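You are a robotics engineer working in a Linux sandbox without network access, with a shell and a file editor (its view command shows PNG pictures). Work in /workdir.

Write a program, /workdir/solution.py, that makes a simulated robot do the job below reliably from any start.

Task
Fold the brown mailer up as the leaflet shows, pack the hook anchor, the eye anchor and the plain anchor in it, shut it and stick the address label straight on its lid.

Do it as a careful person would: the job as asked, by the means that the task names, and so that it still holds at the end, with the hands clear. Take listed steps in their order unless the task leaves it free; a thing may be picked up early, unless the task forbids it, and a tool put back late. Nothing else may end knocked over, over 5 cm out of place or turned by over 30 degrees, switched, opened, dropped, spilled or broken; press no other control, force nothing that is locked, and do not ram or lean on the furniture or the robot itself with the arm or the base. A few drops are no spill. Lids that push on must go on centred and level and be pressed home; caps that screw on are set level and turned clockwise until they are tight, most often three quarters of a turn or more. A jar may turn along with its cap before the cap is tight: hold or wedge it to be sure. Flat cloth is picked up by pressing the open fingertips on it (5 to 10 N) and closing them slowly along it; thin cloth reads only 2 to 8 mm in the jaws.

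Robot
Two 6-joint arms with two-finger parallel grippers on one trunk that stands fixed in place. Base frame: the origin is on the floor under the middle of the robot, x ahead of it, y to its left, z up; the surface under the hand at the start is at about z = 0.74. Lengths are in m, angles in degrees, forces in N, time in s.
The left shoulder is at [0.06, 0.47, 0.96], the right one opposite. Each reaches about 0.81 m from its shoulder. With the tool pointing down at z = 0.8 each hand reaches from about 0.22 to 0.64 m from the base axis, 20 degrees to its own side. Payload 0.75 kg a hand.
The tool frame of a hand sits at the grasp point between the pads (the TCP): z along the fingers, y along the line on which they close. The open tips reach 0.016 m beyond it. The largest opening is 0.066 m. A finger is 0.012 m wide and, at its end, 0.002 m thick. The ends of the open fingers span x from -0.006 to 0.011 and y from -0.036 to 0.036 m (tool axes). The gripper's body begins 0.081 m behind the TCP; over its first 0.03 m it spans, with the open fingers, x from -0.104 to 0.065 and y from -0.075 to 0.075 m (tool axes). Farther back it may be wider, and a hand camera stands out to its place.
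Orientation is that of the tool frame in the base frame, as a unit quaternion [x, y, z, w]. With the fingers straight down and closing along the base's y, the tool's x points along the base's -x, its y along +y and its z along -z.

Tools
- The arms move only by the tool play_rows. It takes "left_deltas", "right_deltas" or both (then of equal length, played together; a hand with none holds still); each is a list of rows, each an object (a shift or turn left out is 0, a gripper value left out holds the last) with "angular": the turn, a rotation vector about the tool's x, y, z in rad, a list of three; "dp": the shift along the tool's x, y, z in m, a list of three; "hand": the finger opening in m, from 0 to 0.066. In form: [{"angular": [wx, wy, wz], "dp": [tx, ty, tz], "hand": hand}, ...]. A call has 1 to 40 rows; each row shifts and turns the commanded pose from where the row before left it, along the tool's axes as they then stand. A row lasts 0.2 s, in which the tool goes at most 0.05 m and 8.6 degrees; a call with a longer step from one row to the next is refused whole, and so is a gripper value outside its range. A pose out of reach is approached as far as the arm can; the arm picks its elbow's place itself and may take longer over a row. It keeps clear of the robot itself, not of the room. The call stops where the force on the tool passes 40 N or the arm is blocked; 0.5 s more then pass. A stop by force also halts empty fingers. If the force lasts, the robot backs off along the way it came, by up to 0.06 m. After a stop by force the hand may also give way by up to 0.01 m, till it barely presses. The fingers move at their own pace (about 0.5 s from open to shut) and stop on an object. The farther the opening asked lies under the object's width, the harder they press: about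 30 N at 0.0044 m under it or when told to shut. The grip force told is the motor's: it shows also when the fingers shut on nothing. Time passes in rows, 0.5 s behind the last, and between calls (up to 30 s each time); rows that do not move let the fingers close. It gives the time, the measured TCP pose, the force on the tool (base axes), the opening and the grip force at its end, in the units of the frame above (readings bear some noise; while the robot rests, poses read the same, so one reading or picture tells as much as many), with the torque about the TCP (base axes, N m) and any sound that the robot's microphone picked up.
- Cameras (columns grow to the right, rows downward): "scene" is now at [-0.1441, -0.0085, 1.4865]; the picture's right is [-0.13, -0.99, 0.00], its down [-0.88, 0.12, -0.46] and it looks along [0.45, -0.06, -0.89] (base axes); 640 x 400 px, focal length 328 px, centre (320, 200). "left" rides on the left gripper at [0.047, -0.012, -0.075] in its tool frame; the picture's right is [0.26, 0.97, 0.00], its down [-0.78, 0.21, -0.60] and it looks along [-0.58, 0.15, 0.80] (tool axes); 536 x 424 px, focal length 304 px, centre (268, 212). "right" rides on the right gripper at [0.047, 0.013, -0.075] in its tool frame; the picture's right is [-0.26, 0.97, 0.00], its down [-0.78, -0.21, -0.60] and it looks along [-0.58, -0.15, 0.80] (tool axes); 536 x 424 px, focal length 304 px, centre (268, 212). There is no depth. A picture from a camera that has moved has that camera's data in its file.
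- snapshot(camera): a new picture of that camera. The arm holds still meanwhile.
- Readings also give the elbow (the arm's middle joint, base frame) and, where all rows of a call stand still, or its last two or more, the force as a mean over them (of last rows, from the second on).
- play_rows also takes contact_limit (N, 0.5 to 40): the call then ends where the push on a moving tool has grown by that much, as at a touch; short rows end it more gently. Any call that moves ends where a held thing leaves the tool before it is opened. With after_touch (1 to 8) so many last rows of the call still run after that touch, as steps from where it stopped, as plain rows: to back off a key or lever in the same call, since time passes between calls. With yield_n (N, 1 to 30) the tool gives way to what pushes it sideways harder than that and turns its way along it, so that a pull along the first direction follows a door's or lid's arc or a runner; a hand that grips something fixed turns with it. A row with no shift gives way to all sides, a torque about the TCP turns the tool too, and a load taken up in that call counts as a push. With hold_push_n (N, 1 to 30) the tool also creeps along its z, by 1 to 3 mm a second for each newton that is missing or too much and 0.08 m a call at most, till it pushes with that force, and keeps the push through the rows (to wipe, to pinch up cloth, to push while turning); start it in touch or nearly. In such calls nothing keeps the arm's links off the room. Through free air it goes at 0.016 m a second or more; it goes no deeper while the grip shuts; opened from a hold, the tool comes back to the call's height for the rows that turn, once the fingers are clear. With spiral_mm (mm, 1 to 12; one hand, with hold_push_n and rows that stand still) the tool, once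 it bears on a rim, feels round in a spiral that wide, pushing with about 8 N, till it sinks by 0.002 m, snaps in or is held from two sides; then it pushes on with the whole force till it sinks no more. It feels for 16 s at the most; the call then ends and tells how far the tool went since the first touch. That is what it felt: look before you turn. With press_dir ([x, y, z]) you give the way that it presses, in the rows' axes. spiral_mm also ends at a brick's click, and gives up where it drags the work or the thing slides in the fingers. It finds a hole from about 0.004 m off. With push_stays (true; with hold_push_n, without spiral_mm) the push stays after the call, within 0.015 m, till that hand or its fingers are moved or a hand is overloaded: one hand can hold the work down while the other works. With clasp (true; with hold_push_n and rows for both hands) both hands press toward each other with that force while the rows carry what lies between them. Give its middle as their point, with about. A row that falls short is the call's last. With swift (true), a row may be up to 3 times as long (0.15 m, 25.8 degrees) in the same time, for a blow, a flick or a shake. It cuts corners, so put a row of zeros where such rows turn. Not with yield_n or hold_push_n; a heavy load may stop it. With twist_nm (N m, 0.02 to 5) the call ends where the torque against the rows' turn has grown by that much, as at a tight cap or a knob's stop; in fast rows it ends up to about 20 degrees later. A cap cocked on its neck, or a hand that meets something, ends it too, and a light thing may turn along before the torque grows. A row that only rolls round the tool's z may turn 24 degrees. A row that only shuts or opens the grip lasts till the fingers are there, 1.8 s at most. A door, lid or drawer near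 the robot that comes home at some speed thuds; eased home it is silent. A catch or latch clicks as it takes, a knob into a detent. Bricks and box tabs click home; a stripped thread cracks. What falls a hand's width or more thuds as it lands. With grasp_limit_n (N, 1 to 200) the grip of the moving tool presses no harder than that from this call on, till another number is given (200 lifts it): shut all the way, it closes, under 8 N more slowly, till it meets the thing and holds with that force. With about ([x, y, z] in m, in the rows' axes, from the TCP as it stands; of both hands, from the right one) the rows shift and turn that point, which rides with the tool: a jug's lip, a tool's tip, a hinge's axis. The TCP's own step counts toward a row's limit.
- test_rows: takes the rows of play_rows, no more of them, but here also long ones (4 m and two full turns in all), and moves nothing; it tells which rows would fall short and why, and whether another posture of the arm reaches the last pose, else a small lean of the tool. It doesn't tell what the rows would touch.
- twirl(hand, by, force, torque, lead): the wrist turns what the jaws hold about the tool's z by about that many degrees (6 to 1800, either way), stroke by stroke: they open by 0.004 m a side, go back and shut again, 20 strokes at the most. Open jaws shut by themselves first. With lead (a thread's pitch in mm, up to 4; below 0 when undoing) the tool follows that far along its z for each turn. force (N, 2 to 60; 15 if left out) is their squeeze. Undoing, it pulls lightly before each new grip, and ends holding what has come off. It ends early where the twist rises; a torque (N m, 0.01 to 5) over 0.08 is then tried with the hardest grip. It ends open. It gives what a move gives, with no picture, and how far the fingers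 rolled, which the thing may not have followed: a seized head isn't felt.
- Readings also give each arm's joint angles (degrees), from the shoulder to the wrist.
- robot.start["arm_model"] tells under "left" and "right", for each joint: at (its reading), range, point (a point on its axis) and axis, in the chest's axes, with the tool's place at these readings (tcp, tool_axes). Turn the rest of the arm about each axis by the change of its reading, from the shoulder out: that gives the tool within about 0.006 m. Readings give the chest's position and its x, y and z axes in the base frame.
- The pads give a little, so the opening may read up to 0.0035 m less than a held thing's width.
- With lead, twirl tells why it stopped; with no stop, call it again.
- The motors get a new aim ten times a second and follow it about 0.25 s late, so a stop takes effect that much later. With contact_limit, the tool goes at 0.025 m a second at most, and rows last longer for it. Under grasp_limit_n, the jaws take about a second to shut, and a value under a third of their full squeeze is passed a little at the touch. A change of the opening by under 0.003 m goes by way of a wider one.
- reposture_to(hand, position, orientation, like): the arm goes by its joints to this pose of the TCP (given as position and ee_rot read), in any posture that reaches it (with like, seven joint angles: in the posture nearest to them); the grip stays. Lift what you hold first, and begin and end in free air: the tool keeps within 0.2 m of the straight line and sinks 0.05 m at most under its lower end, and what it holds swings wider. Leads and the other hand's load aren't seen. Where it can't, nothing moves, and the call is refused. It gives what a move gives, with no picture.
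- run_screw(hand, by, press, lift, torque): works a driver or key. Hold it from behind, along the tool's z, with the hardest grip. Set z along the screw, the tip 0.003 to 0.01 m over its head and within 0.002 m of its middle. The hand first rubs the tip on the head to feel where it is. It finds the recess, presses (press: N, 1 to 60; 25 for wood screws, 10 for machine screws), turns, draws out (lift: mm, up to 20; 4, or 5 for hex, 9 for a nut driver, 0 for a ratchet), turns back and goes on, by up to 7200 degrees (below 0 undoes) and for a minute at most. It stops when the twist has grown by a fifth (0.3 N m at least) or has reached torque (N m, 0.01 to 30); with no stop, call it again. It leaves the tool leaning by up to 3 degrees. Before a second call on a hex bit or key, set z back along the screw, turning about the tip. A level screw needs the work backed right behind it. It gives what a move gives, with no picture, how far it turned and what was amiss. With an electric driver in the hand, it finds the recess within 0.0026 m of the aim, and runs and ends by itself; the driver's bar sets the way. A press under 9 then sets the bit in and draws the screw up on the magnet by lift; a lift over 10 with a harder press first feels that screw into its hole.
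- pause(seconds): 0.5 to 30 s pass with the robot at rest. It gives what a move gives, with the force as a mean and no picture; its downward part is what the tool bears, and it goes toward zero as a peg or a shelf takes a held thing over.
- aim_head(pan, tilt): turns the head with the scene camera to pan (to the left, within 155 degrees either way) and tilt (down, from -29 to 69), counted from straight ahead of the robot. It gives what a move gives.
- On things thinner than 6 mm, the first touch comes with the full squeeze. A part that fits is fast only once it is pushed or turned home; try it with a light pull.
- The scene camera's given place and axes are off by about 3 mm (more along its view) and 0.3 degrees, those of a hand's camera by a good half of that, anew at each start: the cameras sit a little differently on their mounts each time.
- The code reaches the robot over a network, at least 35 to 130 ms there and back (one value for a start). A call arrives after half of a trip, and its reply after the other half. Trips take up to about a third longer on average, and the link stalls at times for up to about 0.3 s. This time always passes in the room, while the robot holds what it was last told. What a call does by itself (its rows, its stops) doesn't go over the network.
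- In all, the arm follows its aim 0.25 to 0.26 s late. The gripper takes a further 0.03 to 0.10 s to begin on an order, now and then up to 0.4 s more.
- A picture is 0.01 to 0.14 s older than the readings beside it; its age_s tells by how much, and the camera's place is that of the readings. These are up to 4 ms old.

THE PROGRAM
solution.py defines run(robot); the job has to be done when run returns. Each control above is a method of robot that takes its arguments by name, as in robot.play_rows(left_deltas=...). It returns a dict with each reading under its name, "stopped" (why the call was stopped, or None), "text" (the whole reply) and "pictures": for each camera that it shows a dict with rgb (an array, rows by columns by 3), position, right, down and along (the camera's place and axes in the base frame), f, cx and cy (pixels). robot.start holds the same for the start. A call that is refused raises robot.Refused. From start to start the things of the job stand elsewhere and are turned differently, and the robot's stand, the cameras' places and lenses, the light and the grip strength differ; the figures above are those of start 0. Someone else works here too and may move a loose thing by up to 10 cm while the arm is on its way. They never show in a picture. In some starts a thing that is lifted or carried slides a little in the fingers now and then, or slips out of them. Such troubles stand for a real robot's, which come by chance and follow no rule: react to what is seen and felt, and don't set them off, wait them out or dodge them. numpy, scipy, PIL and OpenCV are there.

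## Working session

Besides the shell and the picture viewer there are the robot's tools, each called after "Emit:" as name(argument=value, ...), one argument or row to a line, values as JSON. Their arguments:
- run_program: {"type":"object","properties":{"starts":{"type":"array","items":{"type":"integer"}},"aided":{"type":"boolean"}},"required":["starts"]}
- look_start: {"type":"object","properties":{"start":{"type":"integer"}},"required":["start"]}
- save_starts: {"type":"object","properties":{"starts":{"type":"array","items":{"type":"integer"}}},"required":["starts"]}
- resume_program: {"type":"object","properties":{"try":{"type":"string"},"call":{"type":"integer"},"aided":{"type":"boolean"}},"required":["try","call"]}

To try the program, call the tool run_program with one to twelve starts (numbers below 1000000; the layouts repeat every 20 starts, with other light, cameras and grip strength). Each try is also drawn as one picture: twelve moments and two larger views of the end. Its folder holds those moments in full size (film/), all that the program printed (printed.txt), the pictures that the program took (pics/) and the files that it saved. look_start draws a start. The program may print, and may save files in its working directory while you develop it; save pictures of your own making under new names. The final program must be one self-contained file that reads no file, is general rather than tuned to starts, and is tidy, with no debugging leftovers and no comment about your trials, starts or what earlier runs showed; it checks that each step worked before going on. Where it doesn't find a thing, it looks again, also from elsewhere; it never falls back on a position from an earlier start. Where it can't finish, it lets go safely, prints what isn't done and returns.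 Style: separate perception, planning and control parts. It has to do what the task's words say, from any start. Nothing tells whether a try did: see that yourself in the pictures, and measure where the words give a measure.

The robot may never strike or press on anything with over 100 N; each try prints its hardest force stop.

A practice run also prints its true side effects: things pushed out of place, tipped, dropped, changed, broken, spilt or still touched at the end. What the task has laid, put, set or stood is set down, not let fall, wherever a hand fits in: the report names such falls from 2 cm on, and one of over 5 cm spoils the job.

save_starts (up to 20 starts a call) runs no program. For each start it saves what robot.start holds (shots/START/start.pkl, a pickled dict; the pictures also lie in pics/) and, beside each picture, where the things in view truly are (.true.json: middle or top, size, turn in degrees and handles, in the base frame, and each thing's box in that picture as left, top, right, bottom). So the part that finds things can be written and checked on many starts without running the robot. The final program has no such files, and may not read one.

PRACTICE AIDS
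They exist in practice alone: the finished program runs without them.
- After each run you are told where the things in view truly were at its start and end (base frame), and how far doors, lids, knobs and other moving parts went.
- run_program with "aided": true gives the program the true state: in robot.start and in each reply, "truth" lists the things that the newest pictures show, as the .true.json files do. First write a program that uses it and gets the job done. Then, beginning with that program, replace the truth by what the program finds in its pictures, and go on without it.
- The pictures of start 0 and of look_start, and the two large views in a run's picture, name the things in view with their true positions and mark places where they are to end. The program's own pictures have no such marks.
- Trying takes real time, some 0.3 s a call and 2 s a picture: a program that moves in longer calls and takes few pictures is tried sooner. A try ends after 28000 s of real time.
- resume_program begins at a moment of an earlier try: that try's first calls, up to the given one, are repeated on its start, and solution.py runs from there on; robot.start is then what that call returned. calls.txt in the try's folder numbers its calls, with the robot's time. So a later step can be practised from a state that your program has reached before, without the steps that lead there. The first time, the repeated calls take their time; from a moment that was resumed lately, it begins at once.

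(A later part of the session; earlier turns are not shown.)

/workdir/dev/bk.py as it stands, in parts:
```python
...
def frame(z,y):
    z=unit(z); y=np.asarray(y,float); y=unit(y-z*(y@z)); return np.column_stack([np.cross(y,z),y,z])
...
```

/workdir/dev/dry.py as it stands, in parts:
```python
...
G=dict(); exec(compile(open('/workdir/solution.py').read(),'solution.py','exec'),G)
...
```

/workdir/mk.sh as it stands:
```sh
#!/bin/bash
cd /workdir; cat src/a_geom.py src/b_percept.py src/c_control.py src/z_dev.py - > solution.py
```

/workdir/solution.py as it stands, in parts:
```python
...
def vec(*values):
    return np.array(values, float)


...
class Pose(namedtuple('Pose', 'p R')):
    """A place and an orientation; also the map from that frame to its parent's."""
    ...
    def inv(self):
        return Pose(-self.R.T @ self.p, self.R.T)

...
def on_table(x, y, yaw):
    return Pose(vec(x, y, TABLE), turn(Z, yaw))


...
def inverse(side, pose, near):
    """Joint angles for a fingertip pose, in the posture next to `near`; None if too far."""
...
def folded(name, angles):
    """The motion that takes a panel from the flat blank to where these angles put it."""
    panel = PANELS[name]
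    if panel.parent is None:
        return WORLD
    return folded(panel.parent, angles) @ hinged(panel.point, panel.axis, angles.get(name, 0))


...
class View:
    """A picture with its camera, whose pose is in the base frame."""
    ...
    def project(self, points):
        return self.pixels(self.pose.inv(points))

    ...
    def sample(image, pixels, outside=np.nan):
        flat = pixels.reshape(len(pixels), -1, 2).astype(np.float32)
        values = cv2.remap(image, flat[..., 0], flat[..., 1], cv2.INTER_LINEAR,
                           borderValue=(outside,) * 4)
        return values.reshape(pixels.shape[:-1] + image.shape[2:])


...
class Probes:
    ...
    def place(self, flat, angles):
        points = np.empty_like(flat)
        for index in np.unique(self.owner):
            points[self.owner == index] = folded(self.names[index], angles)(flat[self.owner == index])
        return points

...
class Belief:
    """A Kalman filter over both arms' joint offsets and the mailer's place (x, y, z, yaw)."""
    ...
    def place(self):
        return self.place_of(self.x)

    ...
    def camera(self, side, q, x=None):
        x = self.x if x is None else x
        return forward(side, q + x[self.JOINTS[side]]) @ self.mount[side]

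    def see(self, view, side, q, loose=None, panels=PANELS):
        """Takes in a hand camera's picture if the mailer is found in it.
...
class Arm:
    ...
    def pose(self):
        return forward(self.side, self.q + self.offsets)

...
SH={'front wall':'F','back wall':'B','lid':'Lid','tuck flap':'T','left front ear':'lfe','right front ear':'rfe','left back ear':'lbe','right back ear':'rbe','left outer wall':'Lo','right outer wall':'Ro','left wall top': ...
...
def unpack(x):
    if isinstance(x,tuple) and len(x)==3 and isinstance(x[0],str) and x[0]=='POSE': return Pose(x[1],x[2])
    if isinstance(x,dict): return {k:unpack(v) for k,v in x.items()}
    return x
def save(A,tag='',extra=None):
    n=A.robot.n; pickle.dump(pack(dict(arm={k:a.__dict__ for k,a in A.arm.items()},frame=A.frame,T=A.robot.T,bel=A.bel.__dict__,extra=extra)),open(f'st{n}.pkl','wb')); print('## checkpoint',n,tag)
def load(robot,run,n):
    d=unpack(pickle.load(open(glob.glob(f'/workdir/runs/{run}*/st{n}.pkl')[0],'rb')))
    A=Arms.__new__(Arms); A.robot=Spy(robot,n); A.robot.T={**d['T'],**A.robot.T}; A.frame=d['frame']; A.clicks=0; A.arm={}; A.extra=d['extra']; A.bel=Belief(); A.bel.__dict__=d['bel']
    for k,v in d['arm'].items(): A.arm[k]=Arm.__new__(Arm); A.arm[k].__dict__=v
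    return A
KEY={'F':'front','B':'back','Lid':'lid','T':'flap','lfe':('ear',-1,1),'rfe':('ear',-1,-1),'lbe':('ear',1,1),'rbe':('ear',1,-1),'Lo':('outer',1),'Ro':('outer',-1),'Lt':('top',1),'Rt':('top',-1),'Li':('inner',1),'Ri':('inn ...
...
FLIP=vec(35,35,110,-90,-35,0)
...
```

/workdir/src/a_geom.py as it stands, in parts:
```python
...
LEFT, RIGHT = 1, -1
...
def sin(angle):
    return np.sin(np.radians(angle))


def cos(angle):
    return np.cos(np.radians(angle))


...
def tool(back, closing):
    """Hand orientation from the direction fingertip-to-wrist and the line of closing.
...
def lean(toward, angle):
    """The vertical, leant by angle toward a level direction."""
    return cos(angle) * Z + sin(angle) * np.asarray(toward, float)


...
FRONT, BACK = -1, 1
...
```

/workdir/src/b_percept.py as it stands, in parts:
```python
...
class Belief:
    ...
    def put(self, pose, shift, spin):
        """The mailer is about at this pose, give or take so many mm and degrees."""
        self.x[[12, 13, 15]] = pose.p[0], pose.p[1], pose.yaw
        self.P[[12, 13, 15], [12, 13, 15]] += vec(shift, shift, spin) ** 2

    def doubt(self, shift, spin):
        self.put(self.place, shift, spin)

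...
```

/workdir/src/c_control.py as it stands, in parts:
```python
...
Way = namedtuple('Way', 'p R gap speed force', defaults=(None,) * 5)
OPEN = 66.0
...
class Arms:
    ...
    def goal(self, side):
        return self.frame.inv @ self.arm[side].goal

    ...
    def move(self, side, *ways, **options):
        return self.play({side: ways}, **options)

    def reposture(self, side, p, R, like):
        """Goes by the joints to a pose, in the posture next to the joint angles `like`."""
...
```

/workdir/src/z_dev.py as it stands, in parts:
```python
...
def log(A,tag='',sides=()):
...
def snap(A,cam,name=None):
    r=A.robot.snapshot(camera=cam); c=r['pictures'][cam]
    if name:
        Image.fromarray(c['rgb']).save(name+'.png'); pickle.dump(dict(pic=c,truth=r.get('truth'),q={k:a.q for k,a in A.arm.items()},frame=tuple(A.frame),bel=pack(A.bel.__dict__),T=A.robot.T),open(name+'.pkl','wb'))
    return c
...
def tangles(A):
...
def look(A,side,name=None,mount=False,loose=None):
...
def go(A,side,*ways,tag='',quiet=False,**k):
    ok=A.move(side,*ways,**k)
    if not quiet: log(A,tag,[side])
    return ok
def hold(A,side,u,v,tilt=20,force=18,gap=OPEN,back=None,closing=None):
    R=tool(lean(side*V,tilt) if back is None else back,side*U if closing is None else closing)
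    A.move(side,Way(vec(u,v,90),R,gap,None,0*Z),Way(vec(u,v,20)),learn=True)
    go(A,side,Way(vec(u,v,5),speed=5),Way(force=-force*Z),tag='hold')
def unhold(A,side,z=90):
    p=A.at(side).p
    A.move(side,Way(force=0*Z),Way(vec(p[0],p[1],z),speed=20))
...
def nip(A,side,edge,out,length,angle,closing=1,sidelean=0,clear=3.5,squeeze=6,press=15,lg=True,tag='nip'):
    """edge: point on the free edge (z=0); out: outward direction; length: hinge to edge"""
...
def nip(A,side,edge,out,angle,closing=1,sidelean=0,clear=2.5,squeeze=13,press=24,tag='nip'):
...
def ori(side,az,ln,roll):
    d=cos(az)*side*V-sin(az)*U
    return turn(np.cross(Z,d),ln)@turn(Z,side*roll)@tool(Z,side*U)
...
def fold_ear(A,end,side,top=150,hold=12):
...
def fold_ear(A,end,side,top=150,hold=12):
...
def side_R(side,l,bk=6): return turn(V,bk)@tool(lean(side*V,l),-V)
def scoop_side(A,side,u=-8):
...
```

```bash
cd /workdir; cat > dev/slot.py <<'E'
import sys; sys.path.insert(0,'/workdir')
from solution import *
for f in ('035_start18/st129','037_start18/st134','039_start18/st124'):
    T=pickle.load(open(f'runs/{f}.pkl','rb'))['T']
    a={KEY[v]:T['brown mailer '+k]['now'] for k,v in SH.items() if 'brown mailer '+k in T}
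    print(f,[a[k] for k in(('outer',-1),('top',-1),('inner',-1),'back','front',('ear',1,-1),('ear',-1,-1))],folded(('inner',-1),a)(vec(0,-222,1.5)).round(2))
for k in ('brown mailer right inner wall','brown mailer right wall top','brown mailer right outer wall','brown mailer'): print(T[k])
out=[]
for f,side in (('037_start18/v136',1),('037_start18/v157',1),('037_start18/v150',1)):
    d=pickle.load(open(f'runs/{f}.pkl','rb')); B=Belief(); B.__dict__=unpack(d['bel']); v=View(d['pic'])
    B.angles={KEY[vv]:d['T']['brown mailer '+k]['now'] for k,vv in SH.items() if 'brown mailer '+k in d['T']}
    B.see(v,side,d['q'][side]); v.pose=B.place.inv@B.camera(side,d['q'][side])
    print(v.pose.p)
    uu,vv=np.meshgrid(np.arange(-50,50,0.1),np.arange(80,105,0.1))
    px=v.project(np.stack([uu,vv,0*uu+3],-1)); im=View.sample(v.rgb,px,0).astype(np.uint8).copy()
    for x in range(80,105,5): im[(x-80)*10,::7]=(255,0,0)
    for x in range(-40,50,10): im[::7,(x+50)*10]=(0,0,255)
    out.append(im)
Image.fromarray(np.vstack(out)).save('v/a.png')
E
python3 dev/slot.py
```

```text
035_start18/st129 [89.9, 71.8, 108.4, 85.8, 86.7, 89.5, 89.5] [  0.  -92.1   3. ]
037_start18/st134 [89.6, 80.1, 99.1, 85.0, 86.7, 89.5, 89.5] [  0.  -90.9   2.1]
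039_start18/st124 [89.9, 70.6, 109.5, 85.2, 86.7, 89.5, 89.5] [  0.  -92.1   3.1]
{'name': 'brown mailer right inner wall', 'centre': [0.34, -0.067, 0.773], 'handles': [[0.34, -0.067, 0.752]], 'moves': 'turns', 'axis': [-1.0, 0.0, 0.0], 'pivot': [0.34, -0.067, 0.802], 'now': 109.5, 'shut_open': [90.0, 0.0]}
{'name': 'brown mailer right wall top', 'centre': [0.34, -0.07, 0.801], 'moves': 'turns', 'axis': [-1.0, 0.0, 0.0], 'pivot': [0.34, -0.073, 0.799], 'now': 70.6, 'shut_open': [90.0, 0.0]}
{'name': 'brown mailer right outer wall', 'centre': [0.34, -0.073, 0.771], 'moves': 'turns', 'axis': [-1.0, 0.0, 0.0], 'pivot': [0.34, -0.073, 0.741], 'now': 89.9, 'shut_open': [90.0, 0.0]}
{'name': 'brown mailer', 'centre': [0.34, 0.025, 0.741], 'size': [0.196, 0.113, 0.003], 'yaw': -90.0, 'tilt': 0, 'foot_top_z': [0.74, 0.743]}
[ 41.4 198.  130.4]
[ 32.3 263.4 111.7]
[-72.4 248.1  86.4]
```

View /workdir/v/a.png

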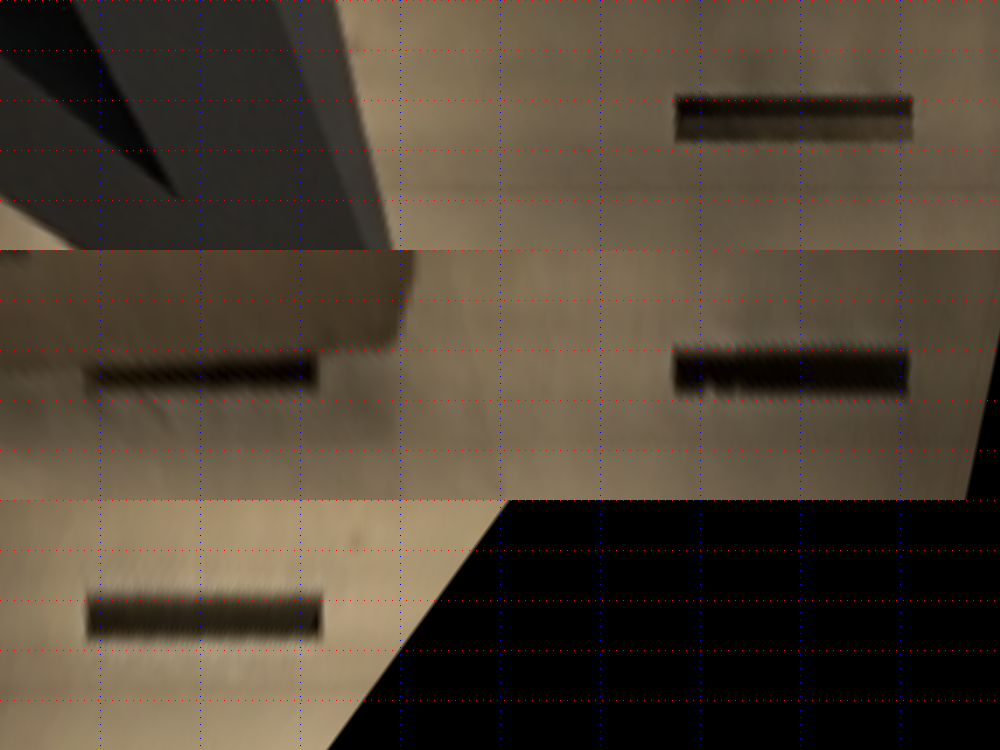

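```bash
cd /workdir; cat >> src/z_dev.py <<'E'
def tab(A,side):
    a=tangles(A); print('     tab',[a[(k,side)] for k in('outer','top','inner')],folded(('inner',side),a)(vec(0,side*222,1.5))[1:].round(1))
E
./mk.sh <<'E'
def run(robot):
    A=load(robot,'037',134)
    side=RIGHT
    unhold(A,side,80)
    for u in (-8,):
        go(A,side,Way(vec(u,-70,80),side_R(side,12),OPEN),Way(vec(u,-80,85)),learn=True,tag='over'); A.bel.doubt(2,1); look(A,side)
        go(A,side,Way(vec(u,-91.5,70),gap=0),Way(),learn=True,tag='over'); tab(A,side)
        go(A,side,Way(vec(u,-91.5,61),speed=4),Way(force=-5*Z),Way(),tag='top'); tab(A,side)
        for f in (10,15,20,26):
            go(A,side,Way(force=-f*Z),Way(),tag='top'); tab(A,side)
        go(A,side,Way(force=0*Z),Way(vec(u,-91.5,75)),tag='off'); tab(A,side)
    save(A)
E
python3 dev/dry.py | tail -1
```

```text
time 12
```

Emit:
resume_program(
  try="037_start18",
  call=134,
  aided=true,
)

```text
start 18: the program ran to its end; ended at 307 s after 10 calls; force stops 0; side effects: none; picture: runs/040_start18/film.png
truly, at the start (base frame, m): brown mailer middle [0.323, -0.007, 0.741], turned -89.0 degrees; hook anchor middle [0.396, -0.319, 0.755], turned -90.0 degrees; brown mailer inside top [0.327, -0.006, 0.743], turned -89.0 degrees; eye anchor middle [0.461, -0.319, 0.755], turned -90.0 degrees; plain anchor middle [0.527, -0.3, 0.756], turned -90.0 degrees; address label middle [0.493, 0.302, 0.815], turned -59.0 degrees; brown mailer left outer wall middle [0.321, 0.121, 0.741], turned to -0.0 degrees (shut 90.0, open 0.0); brown mailer left wall top middle [0.321, 0.153, 0.741], turned to 0.0 degrees (shut 90.0, open 0.0); brown mailer left back ear middle [0.406, 0.114, 0.741], turned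 to 0.0 degrees (shut 90.0, open 0.0); brown mailer left inner wall middle [0.321, 0.185, 0.741], turned to 0.0 degrees (shut 90.0, open 0.0); brown mailer left front ear middle [0.237, 0.112, 0.741], turned to -0.0 degrees (shut 90.0, open 0.0); brown mailer back wall middle [0.408, -0.006, 0.741], turned to -0.0 degrees (shut 90.0, open 0.0); brown mailer front wall middle [0.237, -0.007, 0.741], turned to 0.0 degrees (shut 90.0, open 0.0); brown mailer left lid wing middle [0.492, 0.104, 0.741], turned to 0.0 degrees (shut 90.0, open 0.0); brown mailer lid middle [0.492, -0.005, 0.741], turned to -0.0 degrees (shut 90.0, open 0.0); brown mailer right inner wall middle [0.325, -0.198, 0.741], turned to 0.0 degrees (shut 90.0, open 0.0)
truly, at the end (base frame, m): brown mailer middle [0.349, -0.095, 0.742], turned -91.0 degrees; hook anchor middle [0.396, -0.319, 0.755], turned -90.0 degrees; brown mailer inside top [0.353, -0.095, 0.743], turned -91.0 degrees; eye anchor middle [0.461, -0.319, 0.755], turned -90.0 degrees; address label middle [0.493, 0.302, 0.815], turned -59.0 degrees; brown mailer right wall top middle [0.348, -0.19, 0.799], turned to 93.7 degrees (shut 90.0, open 0.0); brown mailer right inner wall middle [0.348, -0.186, 0.771], turned to 85.6 degrees (shut 90.0, open 0.0); brown mailer right outer wall middle [0.348, -0.194, 0.771], turned to 89.5 degrees (shut 90.0, open 0.0); brown mailer right front ear middle [0.315, -0.19, 0.771], turned to 89.5 degrees (shut 90.0, open 0.0); brown mailer right lid wing middle [0.413, -0.204, 0.855], turned to 1.4 degrees (shut 90.0, open 0.0); brown mailer left lid wing middle [0.416, 0.012, 0.855], turned to -0.6 degrees (shut 90.0, open 0.0); brown mailer front wall middle [0.291, -0.094, 0.77], turned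 to 86.7 degrees (shut 90.0, open 0.0); brown mailer lid middle [0.415, -0.096, 0.854], turned to 0.8 degrees (shut 90.0, open 0.0); brown mailer back wall middle [0.408, -0.096, 0.771], turned to 85.1 degrees (shut 90.0, open 0.0); brown mailer tuck flap middle [0.42, -0.096, 0.934], turned to -0.0 degrees (shut 90.0, open 0.0); brown mailer left front ear middle [0.287, 0.025, 0.769], turned to -13.1 degrees (shut 90.0, open 0.0)
truly, parts that move: brown mailer left outer wall turns from 90 (shut) to 0 (open) degrees: -0 at the start, -0 to 0.2 on the way, 0.1 at the end; brown mailer left wall top turns from 90 (shut) to 0 (open) degrees: 0 at the start, -0.1 to 0 on the way, -0 at the end; brown mailer left back ear turns from 90 (shut) to 0 (open) degrees: 0 at the start, 0 to 0 on the way, 0 at the end; brown mailer left inner wall turns from 90 (shut) to 0 (open) degrees: 0 at the start, 0 to 0 on the way, 0 at the end; brown mailer left front ear turns from 90 (shut) to 0 (open) degrees: -0 at the start, -13.1 to -0 on the way, -13.1 at the end; brown mailer back wall turns from 90 (shut) to 0 (open) degrees: -0 at the start, -0 to 85.3 on the way, 85.1 at the end; brown mailer front wall turns from 90 (shut) to 0 (open) degrees: 0 at the start, 0 to 86.8 on the way, 86.7 at the end; brown mailer left lid wing turns from 90 (shut) to 0 (open) degrees: 0 at the start, -0.6 to 0 on the way, -0.6 at the end
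136 over r(-7,-81,84) e(1,-1,-1) F(6,6,-4) w65.8 | F=87 B=85 lfe~-13 rfe=90 lbe~-8 rbe=90 Ro=90 Rt=81 Ri=98 box(0,2,1 y-1 t0)
137 look r 0.53 92 tipshift [ 1.5  1.5 -0. ] box-true [-0.4 -4.1  0.3] -0.2
138 over r(-7,-92,69) e(1,-0,-1) F(-0,1,4) w0.1 | F=87 B=85 lfe=-13 rfe=90 lbe~-8 rbe=90 Ro=90 Rt=81 Ri=98 box(0,4,1 y0 t0)
     tab [89.5, 80.8, 98.4] [-90.9   2. ]
139 top r(-8,-93,61) e(-0,-1,-0) F(0,-1,3) w0.1 | F=87 B=85 lfe=-13 rfe=90 lbe~-8 rbe=90 Ro=90 Rt=81 Ri=98 box(0,1,1 y0 t0)
     tab [89.6, 80.8, 98.4] [-90.9   2. ]
140 top r(-8,-93,60) e(-0,-2,-1) F(-2,-0,7) w0.1 | F=87 B=85 lfe=-13 rfe=90 lbe~-8 rbe=90 Ro=90 Rt=81 Ri=98 box(0,1,2 y0 t0)
     tab [89.6, 80.8, 98.4] [-90.9   2. ]
141 top r(-8,-94,60) e(0,-2,-1) F(2,3,13) w0.1 | F=87 B=85 lfe=-13 rfe=90 lbe~-8 rbe=90 Ro=90 Rt=81 Ri=98 box(0,1,3 y0 t1)
     tab [89.6, 80.9, 98.3] [-90.9   2. ]
142 top r(-8,-97,59) e(0,-5,-2) F(-1,1,16) w0.1 | F=87 B=85 lfe=-13 rfe=90 lbe~-8 rbe=90 Ro=90 Rt=89 Ri=91 box(0,1,7 y0 t4)
     tab [89.5, 89.4, 91.0] [-92.   1.]
143 top r(-7,-98,58) e(1,-7,-3) F(0,3,23) w0.1 | F=87 B=85 lfe=-13 rfe=90 lbe~-8 rbe=90 Ro=90 Rt=94 Ri=86 box(0,1,10 y0 t5)
     tab [89.6, 94.2, 86.2] [-92.    0.5]
144 off r(-9,-89,75) e(-1,2,0) F(-1,-0,-5) w0.1 | F=87 B=85 lfe~-13 rfe=90 lbe~-8 rbe=89 Ro=90 Rt=94 Ri=86 box(0,-3,2 y0 t0)
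     tab [89.5, 93.7, 85.6] [-90.9   0.5]
## checkpoint 144
```

```bash
cd /workdir; ./mk.sh <<'E'
def run(robot):
    A=load(robot,'039',124)
    side=RIGHT; u=-8
    tab(A,side)
    go(A,side,Way(force=0*Z),Way(gap=24),Way(),Way(vec(-8,-95,72),speed=15),tag='up'); tab(A,side)
    go(A,side,Way(vec(u,-91,68),side_R(side,3),3),Way(),learn=True,tag='over'); tab(A,side)
    go(A,side,Way(vec(u,-91,62),speed=4),Way(force=-10*Z),Way(),tag='top'); tab(A,side)
    for f in (16,22,28,34):
        go(A,side,Way(force=-f*Z),Way(),tag='top'); tab(A,side)
    go(A,side,Way(force=0*Z),Way(vec(u,-91.5,75)),tag='off'); tab(A,side); log(A,'',[LEFT])
    save(A)
E
python3 dev/dry.py | tail -3
```

```text
joint 2 run:1033 send:676 rows:670 [ -8. -91.  62.] [  53.   37.   83. -173.  -62.   49.]
joint 2 run:1034 send:676 rows:670 [ -8. -92.  75.] [  53.   35.   83. -173.  -64.   49.]
time 12
```

Emit:
resume_program(
  try="039_start18",
  call=124,
  aided=true,
)

```text
start 18: the program ran to its end; ended at 279 s after 8 calls; force stops 0; side effects: parcel is still touched; picture: runs/041_start18/film.png
truly, at the start (base frame, m): brown mailer middle [0.323, -0.007, 0.741], turned -89.0 degrees; hook anchor middle [0.396, -0.319, 0.755], turned -90.0 degrees; brown mailer inside top [0.327, -0.006, 0.743], turned -89.0 degrees; eye anchor middle [0.461, -0.319, 0.755], turned -90.0 degrees; plain anchor middle [0.527, -0.3, 0.756], turned -90.0 degrees; address label middle [0.493, 0.302, 0.815], turned -59.0 degrees; brown mailer left outer wall middle [0.321, 0.121, 0.741], turned to -0.0 degrees (shut 90.0, open 0.0); brown mailer left wall top middle [0.321, 0.153, 0.741], turned to 0.0 degrees (shut 90.0, open 0.0); brown mailer left back ear middle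 [0.406, 0.114, 0.741], turned to 0.0 degrees (shut 90.0, open 0.0); brown mailer left inner wall middle [0.321, 0.185, 0.741], turned to 0.0 degrees (shut 90.0, open 0.0); brown mailer left front ear middle [0.237, 0.112, 0.741], turned to -0.0 degrees (shut 90.0, open 0.0); brown mailer back wall middle [0.408, -0.006, 0.741], turned to -0.0 degrees (shut 90.0, open 0.0); brown mailer front wall middle [0.237, -0.007, 0.741], turned to 0.0 degrees (shut 90.0, open 0.0); brown mailer left lid wing middle [0.492, 0.104, 0.741], turned to 0.0 degrees (shut 90.0, open 0.0); brown mailer lid middle [0.492, -0.005, 0.741], turned to -0.0 degrees (shut 90.0, open 0.0); brown mailer right inner wall middle [0.325, -0.198, 0.741], turned to 0.0 degrees (shut 90.0, open 0.0)
truly, at the end (base frame, m): brown mailer middle [0.34, 0.025, 0.741], turned -90.0 degrees; hook anchor middle [0.396, -0.319, 0.755], turned -90.0 degrees; brown mailer inside top [0.344, 0.025, 0.743], turned -90.0 degrees; eye anchor middle [0.461, -0.319, 0.755], turned -90.0 degrees; plain anchor middle [0.527, -0.3, 0.756], turned -90.0 degrees; address label middle [0.493, 0.302, 0.815], turned -59.0 degrees; brown mailer right wall top middle [0.34, -0.07, 0.801], turned to 69.6 degrees (shut 90.0, open 0.0); brown mailer right inner wall middle [0.34, -0.066, 0.773], turned to 108.6 degrees (shut 90.0, open 0.0); brown mailer right outer wall middle [0.34, -0.073, 0.771], turned to 89.8 degrees (shut 90.0, open 0.0); brown mailer right front ear middle [0.307, -0.07, 0.771], turned to 89.5 degrees (shut 90.0, open 0.0); brown mailer front wall middle [0.282, 0.025, 0.77], turned to 86.7 degrees (shut 90.0, open 0.0); brown mailer left outer wall middle [0.34, 0.153, 0.742], turned to 0.5 degrees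 (shut 90.0, open 0.0); brown mailer left front ear middle [0.276, 0.145, 0.769], turned to -13.1 degrees (shut 90.0, open 0.0); brown mailer back wall middle [0.399, 0.026, 0.771], turned to 84.9 degrees (shut 90.0, open 0.0); brown mailer left wall top middle [0.34, 0.185, 0.742], turned to -0.1 degrees (shut 90.0, open 0.0); brown mailer lid middle [0.406, 0.026, 0.854], turned to 1.1 degrees (shut 90.0, open 0.0)
truly, parts that move: brown mailer left outer wall turns from 90 (shut) to 0 (open) degrees: -0 at the start, -0 to 0.5 on the way, 0.5 at the end; brown mailer left wall top turns from 90 (shut) to 0 (open) degrees: 0 at the start, -0.1 to 0 on the way, -0.1 at the end; brown mailer left back ear turns from 90 (shut) to 0 (open) degrees: 0 at the start, 0 to 0 on the way, 0 at the end; brown mailer left inner wall turns from 90 (shut) to 0 (open) degrees: 0 at the start, 0 to 0 on the way, 0 at the end; brown mailer left front ear turns from 90 (shut) to 0 (open) degrees: -0 at the start, -13.1 to -0 on the way, -13.1 at the end; brown mailer back wall turns from 90 (shut) to 0 (open) degrees: -0 at the start, -0 to 85.3 on the way, 84.9 at the end; brown mailer front wall turns from 90 (shut) to 0 (open) degrees: 0 at the start, 0 to 86.8 on the way, 86.7 at the end; brown mailer left lid wing turns from 90 (shut) to 0 (open) degrees: 0 at the start, -0.6 to 0 on the way, -0.6 at the end
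     tab [89.9, 70.7, 109.4] [-92.1   3.1]
125 up r(-9,-96,68) e(-1,-1,-4) F(1,-1,-6) w23.5 | F=87 B=85 lfe=-13 rfe=90 lbe~-8 rbe=90 Ro=90 Rt=70 Ri=109 box(1,2,1 y-1 t0)
     tab [89.8, 69.5, 108.8] [-90.3   3.3]
126 over r(-8,-92,67) e(-0,-1,-1) F(-5,-8,2) w3.3 | F=87 B=85 lfe=-13 rfe=90 lbe~-8 rbe=90 Ro=90 Rt=70 Ri=109 box(1,2,1 y-1 t0)
     tab [89.8, 69.5, 108.7] [-90.2   3.3]
127 top r(-9,-93,63) e(-1,-2,1) F(-5,-4,10) w2.9 | F=87 B=85 lfe=-13 rfe=90 lbe~-8 rbe=90 Ro=90 Rt=70 Ri=109 box(1,2,1 y-1 t0)
     tab [89.8, 69.6, 108.6] [-90.2   3.3]
128 top r(-9,-92,63) e(-1,-1,1) F(-2,-0,16) w2.9 | F=87 B=85 lfe=-13 rfe=90 lbe~-8 rbe=90 Ro=90 Rt=70 Ri=108 box(1,2,1 y-1 t0)
     tab [89.8, 69.7, 108.5] [-90.2   3.3]
129 top r(-9,-93,63) e(-1,-2,1) F(0,6,22) w3.2 | F=87 B=85 lfe=-13 rfe=90 lbe~-8 rbe=90 Ro=90 Rt=70 Ri=108 box(1,2,1 y-1 t0)
     tab [89.8, 69.7, 108.5] [-90.2   3.3]
130 top r(-9,-93,63) e(-1,-2,1) F(-7,-2,27) w2.9 | F=87 B=85 lfe=-13 rfe=90 lbe~-8 rbe=90 Ro=90 Rt=70 Ri=108 box(1,2,1 y-1 t0)
     tab [89.7, 69.8, 108.4] [-90.2   3.3]
131 top r(-9,-93,62) e(-1,-2,0) F(-5,-1,32) w2.9 | F=87 B=85 lfe=-13 rfe=90 lbe~-8 rbe=90 Ro=90 Rt=70 Ri=108 box(1,2,1 y-1 t0)
     tab [89.7, 69.9, 108.3] [-90.2   3.3]
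132 off r(-8,-91,73) e(-0,0,-2) F(3,3,-5) w3.0 | F=87 B=85 lfe=-13 rfe=90 lbe~-8 rbe=90 Ro=90 Rt=70 Ri=109 box(1,2,1 y-1 t0)
     tab [89.8, 69.6, 108.6] [-90.2   3.3]
132  l(-6,45,4) e(0,4,-1) F(5,-5,11) w0.2 | F=87 B=85 lfe=-13 rfe=90 lbe~-8 rbe=90 Ro=90 Rt=70 Ri=109 box(1,2,1 y-1 t0)
## checkpoint 132
```

```bash
cd /workdir; cat > dev/q.py <<'E'
import sys; sys.path.insert(0,'/workdir')
from solution import *
for side,box in ((-1,on_table(340,25,0)),(1,on_table(345,-90,0)),(1,on_table(300,-90,0)),(1,on_table(345,-50,0)),(-1,on_table(340,60,0))):
    print(side,box.p)
    for nm,p,l,bk in (('scoop',(-8,200,20),33,0),('scooptop',(-8,75,120),33,0),('ready',(-8,190,60),25,6),('over',(-8,77,50),25,6),('pinch',(-8,95,28),5,6),('shear',(-8,95,28),-6,6),('shear',(-20,95,28),-6,11),('shear',(-8,95,28),-6,0)):
        P=box@Pose(vec(*p)*[1,side,1],side_R(side,l,bk))
        print('  ',nm,inverse(side,P,FLIP+[0,0,0,-40,0,0]),inverse(side,P,vec(50,30,100,30,45,-130)))
E
python3 dev/q.py
```

```text
-1 [340.  25. 740.]
   scoop [  33.5   25.1  127.  -105.6  -28.2  -34.2] [  33.5   25.1  127.    74.4   28.2 -214.2]
   scooptop [  48.4   20.9  105.4 -140.2  -34.4   18.8] [  48.4   20.9  105.4   39.8   34.4 -161.2]
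   ready [  36.5   20.5  118.1 -139.6  -37.6    6.1] [  36.5   20.5  118.1   40.4   37.6 -173.9]
   over [  48.5   32.2   99.  -145.6  -38.4   24.5] [  48.5   32.2   99.    34.4   38.4 -155.5]
   pinch [  52.6   38.9   86.4 -170.4  -54.7   47.4] [  52.6   38.9   86.4    9.6   54.7 -132.6]
   shear [  55.5   44.6   75.3 -178.4  -68.4   54.4] [  55.5   44.6   75.3    1.6   68.4 -125.6]
   shear [  54.9   45.5   74.  -174.3  -71.8   51.9] [  54.9   45.5   74.     5.7   71.8 -128.1]
   shear [  57.6   42.3   79.6 -183.6  -63.2   59.3] [  57.6   42.3   79.6   -3.6   63.2 -120.7]
1 [345. -90. 740.]
   scoop [  41.6   29.6  116.9 -111.6  -26.   -19.7] [  41.6   29.6  116.9   68.4   26.  -199.7]
   scooptop [  53.3   29.3   91.  -147.2  -36.9   30.7] [  53.3   29.3   91.    32.8   36.9 -149.3]
   ready [  43.5   26.6  106.9 -143.4  -38.6   17.4] [  43.5   26.6  106.9   36.6   38.6 -162.6]
   over [  53.1   40.3   83.2 -151.1  -43.    35.4] [  53.1   40.3   83.2   28.9   43.  -144.6]
   pinch [  56.4   48.9   66.9 -171.3  -63.7   52.9] [  56.4   48.9   66.9    8.7   63.7 -127.1]
   shear [  58.7   57.2   50.4 -178.   -80.7   58. ] [  58.7   57.2   50.4    2.    80.7 -122. ]
   shear [  58.2   58.4   48.5 -173.9  -84.1   56.4] [  58.2   58.4   48.5    6.1   84.1 -123.6]
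   shear [  60.7   54.1   56.4 -183.   -74.8   61.7] [  60.7   54.1   56.4   -3.    74.8 -118.3]
1 [300. -90. 740.]
   scoop [ 46.7  26.3 124.4 -99.9 -22.3 -27.6] [  46.7   26.3  124.4   80.1   22.3 -207.6]
   scooptop [  58.1   25.3   98.1 -147.2  -32.1   33.9] [  58.1   25.3   98.1   32.8   32.1 -146.1]
   ready [  48.2   22.4  114.7 -140.6  -33.7   18.1] [  48.2   22.4  114.7   39.4   33.7 -161.9]
   over [  57.6   36.2   91.  -150.   -37.9   37.4] [  57.6   36.2   91.    30.    37.9 -142.6]
   pinch [  60.6   44.4   75.7 -171.   -58.8   56.3] [  60.6   44.4   75.7    9.    58.8 -123.7]
   shear [  62.8   51.7   61.4 -177.4  -75.1   61.6] [  62.8   51.7   61.4    2.6   75.1 -118.4]
   shear [  62.2   52.6   60.  -173.   -78.    59.5] [  62.2   52.6   60.     7.    78.  -120.5]
   shear [  64.9   49.4   65.6 -182.7  -70.4   65.9] [  64.9   49.4   65.6   -2.7   70.4 -114.1]
1 [345. -50. 740.]
   scoop [  36.5   27.   122.8 -108.   -27.4  -28.5] [  36.5   27.   122.8   72.    27.4 -208.5]
   scooptop [  50.1   24.3   99.7 -142.9  -35.4   23.3] [  50.1   24.3   99.7   37.1   35.4 -156.7]
   ready [  39.1   23.   113.5 -141.1  -38.1   10.4] [  39.1   23.   113.5   38.9   38.1 -169.6]
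   over [  50.1   35.4   92.7 -147.8  -40.2   28.7] [  50.1   35.4   92.7   32.2   40.2 -151.3]
   pinch [  53.9   42.7   79.  -170.8  -58.1   49.3] [  53.9   42.7   79.     9.2   58.1 -130.7]
   shear [  56.5   49.1   66.4 -178.3  -72.8   55.6] [  56.5   49.1   66.4    1.7   72.8 -124.4]
   shear [  56.    50.1   64.9 -174.2  -76.2   53.4] [  56.    50.1   64.9    5.8   76.2 -126.6]
   shear [  58.6   46.7   71.1 -183.4  -67.4   60. ] [  58.6   46.7   71.1   -3.4   67.4 -120. ]
-1 [340.  60. 740.]
   scoop [  38.4   27.2  122.3 -107.5  -26.6  -27.3] [  38.4   27.2  122.3   72.5   26.6 -207.3]
   scooptop [  51.5   25.    98.5 -143.9  -35.1   25.4] [  51.5   25.    98.5   36.1   35.1 -154.6]
   ready [  40.7   23.4  112.9 -141.3  -37.6   12.2] [  40.7   23.4  112.9   38.7   37.6 -167.8]
   over [  51.4   36.1   91.4 -148.5  -40.2   30.6] [  51.4   36.1   91.4   31.5   40.2 -149.4]
   pinch [  55.    43.6   77.2 -170.9  -58.8   50.6] [  55.    43.6   77.2    9.1   58.8 -129.4]
   shear [  57.6   50.3   64.  -178.1  -73.9   56.6] [  57.6   50.3   64.     1.9   73.9 -123.4]
   shear [  57.    51.3   62.5 -174.   -77.3   54.5] [  57.    51.3   62.5    6.    77.3 -125.5]
   shear [  59.6   47.8   68.8 -183.3  -68.6   60.9] [  59.6   47.8   68.8   -3.3   68.6 -119.1]
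```

```bash
cd /workdir; cat >> src/z_dev.py <<'E'
TURNED=vec(50,30,100,30,45,-130)
def roll_side(A,side,u=-8):
    def W(I,l,g,speed=6):
        R=side_R(side,l,0); return Way(vec(u,side*I[0],I[1])-side*R[:,1]*g/2,R,g,speed)
    w=W((190,135),15,OPEN)
    A.move(side,Way(w.p+[0,0,10])); A.reposture(side,w.p,w.R,TURNED)
    A.move(side,W((200,110),20,OPEN,20),learn=True); A.bel.doubt(1.5,.5); look(A,side)
    A.move(side,W((215,100),22,52,20),W((205,60),22,52,20),learn=True)
    go(A,side,*[W((101+120*cos(a),120*sin(a)-18),25,52,10) for a in (42,55,65,78,90)],*[W(*x) for x in (((83,98),25,52),((68,88),25,52),((58,76),25,54),((50,62),25,57))],tag='over')
    go(A,side,*[W(*x) for x in (((51,45),21,54),((55,28),16,50),((62,19),12,43),((76,22),8,28),((89,30),5,12))],tag='in'); tab(A,side)
    c=vec(u,side*95,30)
    for k in range(2):
        go(A,side,Way(c,side_R(side,5,0),0,force=0*Z),Way(),Way(),tag='shut'); tab(A,side)
        go(A,side,Way(force=-8*Z),Way(R=side_R(side,0,0)),Way(),tag='0'); tab(A,side)
        go(A,side,Way(R=side_R(side,-7,0)),Way(),tag='-7'); tab(A,side)
        go(A,side,Way(gap=14,force=0*Z),Way(),Way(R=side_R(side,5,0)),tag='loose'); tab(A,side)
def seat(A,side,u=-8):
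    go(A,side,Way(gap=24),Way(vec(u,side*95,72),speed=15),Way(vec(u,side*91,68),side_R(side,0,0),3),Way(),learn=True,tag='over'); tab(A,side)
    go(A,side,Way(vec(u,side*91,61),speed=4),Way(force=-26*Z),Way(),tag='top'); tab(A,side)
    go(A,side,Way(force=0*Z),Way(vec(u,side*93,72)),tag='off'); tab(A,side)
E
./mk.sh <<'E'
def run(robot):
    A=load(robot,'035',117)
    side=RIGHT
    roll_side(A,side); save(A,'pinched')
    seat(A,side); log(A,'',[LEFT]); save(A,'seated')
E
python3 dev/dry.py | tail -12
```

```text
REACH run:1048 roll_side:1032 send:676 rows:670 [  -8.  -232.4   63.6] [  33.5   14.7  125.7   35.9   32.5 -176.6]
joint 0 run:1048 roll_side:1032 send:676 rows:670 [  -8. -236.   77.] [  33.   12.  126.   34.   35. -175.]
time 6
Traceback (most recent call last):
  File "/workdir/dev/dry.py", line 39, in <module>
    try: G['run'](F)
         ~~~~~~~~^^^
  File "solution.py", line 1048, in run
    roll_side(A,side); save(A,'pinched')
    ~~~~~~~~~^^^^^^^^
  File "solution.py", line 1032, in roll_side
    A.move(side,W((215,100),22,52,20),W((205,60),22,52,20),learn=True)
    ~~~~~~^^^^^^^^^^^^^^^^^^^^^^^^^^^^^^^^^^^^^^^^^^^^^^^^^^^^^^^^^^^^
  File "solution.py", line 712, in move
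    return self.play({side: ways}, **options)
           ~~~~~~~~~^^^^^^^^^^^^^^^^^^^^^^^^^
  File "solution.py", line 700, in play
    stop = self.send([{side: full[side][i] for side in sides} for i in range(first, count)],
                     **options)
  File "solution.py", line 676, in send
    rows = [(index, row) for index, leg in enumerate(legs) for row in self.rows(leg)]
                                                                      ~~~~~~~~~^^^^^
  File "solution.py", line 670, in rows
    rows[-1][side] = self.arm[side].row_to(goal, gap + share * (way.gap - gap),
                     ~~~~~~~~~~~~~~~~~~~~~^^^^^^^^^^^^^^^^^^^^^^^^^^^^^^^^^^^^^
                                           force + share * (way.force - force))
                                           ^^^^^^^^^^^^^^^^^^^^^^^^^^^^^^^^^^^^
  File "/workdir/dev/dry.py", line 31, in row_to
    r=row0(self,goal,gap,force)
  File "solution.py", line 593, in row_to
    raise Failed(f'a pose is out of the {self.name} arm\'s reach')
Failed: a pose is out of the right arm's reach
```

```bash
cd /workdir; python3 - <<'E'
s=open('src/z_dev.py').read()
i=s.rindex('def roll_side')
t=s[i:]
t=t.replace('''    def W(I,l,g,speed=6):
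        R=side_R(side,l,0);''','''    def W(I,l,g,speed=6):
        R=ori(side,0,l,np.interp(I[0],(110,205),(-90,-72)));''')
open('src/z_dev.py','w').write(s[:i]+t)
E
./mk.sh <<'E'
def run(robot):
    A=load(robot,'035',117)
    side=RIGHT
    roll_side(A,side); save(A,'pinched')
    seat(A,side); log(A,'',[LEFT]); save(A,'seated')
E
python3 dev/dry.py | tail -12
```

```text
     tab [40.1, 1.4, 16.7] [-178.8   93.4]
     tab [40.1, 1.4, 16.7] [-178.8   93.4]
     tab [40.1, 1.4, 16.7] [-178.8   93.4]
     tab [40.1, 1.4, 16.7] [-178.8   93.4]
     tab [40.1, 1.4, 16.7] [-178.8   93.4]
     tab [40.1, 1.4, 16.7] [-178.8   93.4]
     tab [40.1, 1.4, 16.7] [-178.8   93.4]
     tab [40.1, 1.4, 16.7] [-178.8   93.4]
     tab [40.1, 1.4, 16.7] [-178.8   93.4]
     tab [40.1, 1.4, 16.7] [-178.8   93.4]
joint 7 run:1048 roll_side:1033 send:676 rows:670 [ -15. -213.   52.] [  36.   17.  126.   45.   29. -168.]
time 35
```

Emit:
resume_program(
  try="035_start18",
  call=117,
  aided=true,
)

```text
start 18: the program ran to its end; ended at 287 s after 19 calls; force stops 0; side effects: parcel is still touched; picture: runs/042_start18/film.png
truly, at the start (base frame, m): brown mailer middle [0.323, -0.007, 0.741], turned -89.0 degrees; hook anchor middle [0.396, -0.319, 0.755], turned -90.0 degrees; brown mailer inside top [0.327, -0.006, 0.743], turned -89.0 degrees; eye anchor middle [0.461, -0.319, 0.755], turned -90.0 degrees; plain anchor middle [0.527, -0.3, 0.756], turned -90.0 degrees; address label middle [0.493, 0.302, 0.815], turned -59.0 degrees; brown mailer left outer wall middle [0.321, 0.121, 0.741], turned to -0.0 degrees (shut 90.0, open 0.0); brown mailer left wall top middle [0.321, 0.153, 0.741], turned to 0.0 degrees (shut 90.0, open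 0.0); brown mailer left back ear middle [0.406, 0.114, 0.741], turned to 0.0 degrees (shut 90.0, open 0.0); brown mailer left inner wall middle [0.321, 0.185, 0.741], turned to 0.0 degrees (shut 90.0, open 0.0); brown mailer left front ear middle [0.237, 0.112, 0.741], turned to -0.0 degrees (shut 90.0, open 0.0); brown mailer back wall middle [0.408, -0.006, 0.741], turned to -0.0 degrees (shut 90.0, open 0.0); brown mailer front wall middle [0.237, -0.007, 0.741], turned to 0.0 degrees (shut 90.0, open 0.0); brown mailer left lid wing middle [0.492, 0.104, 0.741], turned to 0.0 degrees (shut 90.0, open 0.0); brown mailer lid middle [0.492, -0.005, 0.741], turned to -0.0 degrees (shut 90.0, open 0.0); brown mailer right inner wall middle [0.325, -0.198, 0.741], turned to 0.0 degrees (shut 90.0, open 0.0)
truly, at the end (base frame, m): brown mailer middle [0.339, 0.025, 0.741], turned -90.0 degrees; hook anchor middle [0.396, -0.319, 0.755], turned -90.0 degrees; brown mailer inside top [0.343, 0.025, 0.743], turned -90.0 degrees; eye anchor middle [0.461, -0.319, 0.755], turned -90.0 degrees; plain anchor middle [0.527, -0.3, 0.756], turned -90.0 degrees; address label middle [0.493, 0.302, 0.815], turned -59.0 degrees; brown mailer right wall top middle [0.338, -0.07, 0.799], turned to 91.1 degrees (shut 90.0, open 0.0); brown mailer right inner wall middle [0.338, -0.066, 0.771], turned to 88.2 degrees (shut 90.0, open 0.0); brown mailer right outer wall middle [0.338, -0.073, 0.771], turned to 89.5 degrees (shut 90.0, open 0.0); brown mailer right front ear middle [0.305, -0.069, 0.771], turned to 89.5 degrees (shut 90.0, open 0.0); brown mailer front wall middle [0.281, 0.026, 0.77], turned to 86.7 degrees (shut 90.0, open 0.0); brown mailer left outer wall middle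 [0.34, 0.153, 0.742], turned to 0.3 degrees (shut 90.0, open 0.0); brown mailer left front ear middle [0.276, 0.145, 0.769], turned to -13.1 degrees (shut 90.0, open 0.0); brown mailer back wall middle [0.398, 0.025, 0.771], turned to 84.7 degrees (shut 90.0, open 0.0); brown mailer left wall top middle [0.34, 0.185, 0.742], turned to -0.1 degrees (shut 90.0, open 0.0); brown mailer lid middle [0.405, 0.025, 0.854], turned to 1.0 degrees (shut 90.0, open 0.0)
truly, parts that move: brown mailer left outer wall turns from 90 (shut) to 0 (open) degrees: -0 at the start, -0 to 0.3 on the way, 0.3 at the end; brown mailer left wall top turns from 90 (shut) to 0 (open) degrees: 0 at the start, -0.1 to 0 on the way, -0.1 at the end; brown mailer left back ear turns from 90 (shut) to 0 (open) degrees: 0 at the start, 0 to 0 on the way, 0 at the end; brown mailer left inner wall turns from 90 (shut) to 0 (open) degrees: 0 at the start, 0 to 0 on the way, 0 at the end; brown mailer left front ear turns from 90 (shut) to 0 (open) degrees: -0 at the start, -13.1 to -0 on the way, -13.1 at the end; brown mailer back wall turns from 90 (shut) to 0 (open) degrees: -0 at the start, -0 to 84.9 on the way, 84.7 at the end; brown mailer front wall turns from 90 (shut) to 0 (open) degrees: 0 at the start, 0 to 86.8 on the way, 86.7 at the end; brown mailer left lid wing turns from 90 (shut) to 0 (open) degrees: 0 at the start, -0.6 to 0 on the way, -0.6 at the end
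0.2] 0.0
123 over r(-5,-76,51) e(3,-0,1) F(-5,-8,5) w56.7 | F=87 B=84 lfe=-13 rfe=90 lbe~-8 rbe=90 Ro=90 Rt=60 Ri=32 box(2,2,1 y-0 t0)
  !! 124 stopped in row 12 (right hand): the held thing left the tool; the commanded pose is now the measured one []
125 in r(-10,-96,27) e(-2,-1,-3) F(-1,1,-5) w12.2 | F=87 B=85 lfe=-13 rfe=90 lbe~-8 rbe=90 Ro=90 Rt=70 Ri=109 box(1,2,1 y-0 t0)
     tab [89.8, 69.5, 108.8] [-90.3   3.3]
126 shut r(-10,-95,27) e(-2,0,-3) F(3,9,-2) w8.4 | F=87 B=85 lfe=-13 rfe=90 lbe~-8 rbe=90 Ro=90 Rt=70 Ri=110 box(1,3,2 y-0 t0)
     tab [89.9, 70.3, 109.8] [-92.1   3.2]
127 0 r(-11,-95,27) e(-3,-0,-3) F(-5,-4,4) w8.3 | F=87 B=85 lfe=-13 rfe=90 lbe~-8 rbe=90 Ro=90 Rt=75 Ri=105 box(1,3,1 y-0 t0)
     tab [89.8, 75.1, 105.2] [-92.1   2.6]
  !! 128  ['heard: click, click']
128 -7 r(-11,-96,26) e(-3,-1,-4) F(-6,-10,4) w9.3 | F=87 B=85 lfe=-13 rfe=90 lbe~-8 rbe=90 Ro=90 Rt=80 Ri=100 box(1,3,1 y-0 t0)
     tab [90.4, 80.3, 100.1] [-92.1   2. ]
129 loose r(-9,-96,27) e(-1,-1,-3) F(6,10,-4) w14.6 | F=87 B=85 lfe=-13 rfe=90 lbe~-8 rbe=90 Ro=90 Rt=80 Ri=100 box(1,3,1 y-0 t0)
     tab [89.6, 79.7, 99.5] [-90.9   2.2]
130 shut r(-10,-95,27) e(-2,-0,-3) F(4,8,-2) w8.9 | F=87 B=85 lfe=-13 rfe=90 lbe~-8 rbe=90 Ro=90 Rt=80 Ri=100 box(-0,2,1 y-0 t0)
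     tab [89.6, 79.9, 100.4] [-92.    2.1]
131 0 r(-10,-96,27) e(-2,-1,-3) F(-4,-6,3) w8.4 | F=87 B=85 lfe=-13 rfe=90 lbe~-8 rbe=90 Ro=90 Rt=80 Ri=100 box(-0,2,1 y-0 t0)
     tab [90.0, 80.3, 100.2] [-92.2   2. ]
132 -7 r(-10,-96,27) e(-2,-1,-3) F(-7,-11,4) w9.3 | F=87 B=85 lfe=-13 rfe=90 lbe~-8 rbe=90 Ro=90 Rt=81 Ri=100 box(-0,2,1 y-0 t0)
     tab [90.4, 80.8, 99.7] [-92.2   1.9]
133 loose r(-9,-97,27) e(-1,-2,-3) F(6,9,-5) w14.5 | F=87 B=85 lfe=-13 rfe=90 lbe~-8 rbe=90 Ro=90 Rt=80 Ri=99 box(-0,2,1 y-0 t0)
     tab [89.6, 80.1, 99.1] [-90.9   2.1]
## checkpoint 133 pinched
134 over r(-8,-89,67) e(0,2,-1) F(-5,-9,0) w3.1 | F=87 B=85 lfe=-13 rfe=90 lbe~-8 rbe=90 Ro=90 Rt=80 Ri=99 box(-0,2,1 y-0 t0)
     tab [89.6, 80.1, 99.1] [-90.9   2.1]
135 top r(-7,-92,61) e(1,-1,-0) F(2,4,23) w2.3 | F=87 B=85 lfe=-13 rfe=90 lbe~-8 rbe=89 Ro=90 Rt=91 Ri=89 box(-0,2,1 y-0 t0)
     tab [89.5, 91.0, 89.4] [-92.    0.8]
136 off r(-10,-96,69) e(-2,-3,-3) F(5,10,-4) w3.0 | F=87 B=85 lfe=-13 rfe=90 lbe~-8 rbe=89 Ro=90 Rt=91 Ri=88 box(-0,2,1 y-0 t0)
     tab [89.5, 91.1, 88.2] [-90.9   0.8]
136  l(-8,45,4) e(-0,4,-1) F(4,-5,12) w0.2 | F=87 B=85 lfe=-13 rfe=90 lbe~-8 rbe=89 Ro=90 Rt=91 Ri=88 box(-0,2,1 y-0 t0)
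## checkpoint 136 seated
```

```bash
cd /workdir; cat >> src/z_dev.py <<'E'
def roll_side(A,side,u=-8):
    def W(I,l,g,speed=6):
        R=ori(side,0,l,np.interp(I[0],(110,205),(-90,-72))); return Way(vec(u,side*I[0],I[1])-side*R[:,1]*g/2,R,g,speed)
    w=W((190,135),15,OPEN)
    A.move(side,Way(w.p+[0,0,10])); A.reposture(side,w.p,w.R,TURNED)
    A.move(side,W((200,110),20,OPEN,20),learn=True); A.bel.doubt(1.5,.5); look(A,side)
    A.move(side,W((215,100),22,52,20),W((205,60),22,52,20),learn=True)
    go(A,side,*[W((101+120*cos(a),120*sin(a)-18),25,52,10) for a in (42,55,65,78,90)],*[W(*x) for x in (((83,98),25,52),((68,88),25,52),((58,76),25,54),((50,62),25,57))],
       *[W(*x) for x in (((51,45),21,54),((55,28),16,50),((62,19),12,43),((76,22),8,28),((89,30),5,12))],tag='in'); tab(A,side)
    c=vec(u,side*95,30)
    go(A,side,Way(c,side_R(side,5,0),0,force=0*Z),Way(),Way(),Way(force=-8*Z),Way(R=side_R(side,0,0)),Way(R=side_R(side,-7,0)),Way(),tag='-7'); tab(A,side)
    A.move(side,Way(gap=14,force=0*Z),Way(R=side_R(side,0,0)))
def shove(A,side,target,u=-8):
    A.move(side,Way(vec(u,side*95,75),side_R(side,0,0),26),Way(vec(u,side*95,32),speed=15),Way(gap=0),Way(),Way())
    T=A.goal(side); rel=A.frame.inv@target; rel=Pose(rel.p*[1,1,0],rel.R); G=rel@T
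    go(A,side,Way(G.p,G.R,speed=15),Way(),tag='carry')
    A.bel.put(target,3,1.5); A.frame=A.bel.place
    go(A,side,Way(gap=26),Way(),Way(vec(u,side*95,85),speed=15),tag='up')
E
./mk.sh <<'E'
def run(robot):
    A=load(robot,'042',136)
    side=RIGHT
    unhold(A,LEFT,130)
    shove(A,side,on_table(345,-90,0))
    A.move(side,Way(vec(-8,-50,110),tool(lean(-V,20),-V),OPEN),learn=True); look(A,side)
    hold(A,RIGHT,-8,-30,gap=0,back=lean(-V,20),closing=-V); save(A,'right done')
    side=LEFT
    nip(A,side,vec(-6,218.5,0),V,38,closing=-1)
    A.reposture(side,vec(60,200,130),ori(side,0,45,-60),FLIP)
    fold_ear(A,BACK,side)
    A.move(side,Way(vec(0,190,90)))
    fold_ear(A,FRONT,side); save(A,'ears')
    A.move(side,Way(vec(-8,190,90)))
    scoop_side(A,side); save(A,'scooped')
    roll_side(A,side); seat(A,side); unhold(A,RIGHT,110); snap(A,'scene','rolled'); log(A); save(A,'rolled')
E
python3 dev/dry.py | grep -v 'tab \[' | tail -12
```

```text
plate -1 run:1075 fold_ear:960 send:676 rows:670 [-93. 141.  24.] 
plate 1 run:1075 fold_ear:961 send:676 rows:670 [-88. 133.  16.] 
feeder -11 run:1077 scoop_side:969 send:676 rows:670 [ -8. 202.  43.] 
feeder -19 run:1077 scoop_side:971 send:676 rows:670 [ -8. 200.  22.] 
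feeder -17 run:1077 scoop_side:973 send:676 rows:670 [ -8. 196.  22.] 
feeder 5 run:1078 roll_side:1051 send:676 rows:670 [-16. 228.  51.] 
feeder 4 run:1078 roll_side:1052 send:676 rows:670 [-15. 213.  52.] 
other -5 run:1078 roll_side:1055 send:676 rows:670 [-8. 95. 30.] 
other -5 run:1078 roll_side:1056 send:676 rows:670 [-8. 95. 30.] 
other 7 run:1078 seat:1042 send:676 rows:670 [-8. 95. 30.] 
other 5 run:1078 unhold:827 send:676 rows:670 [ -8. -30.  75.] 
time 127
```

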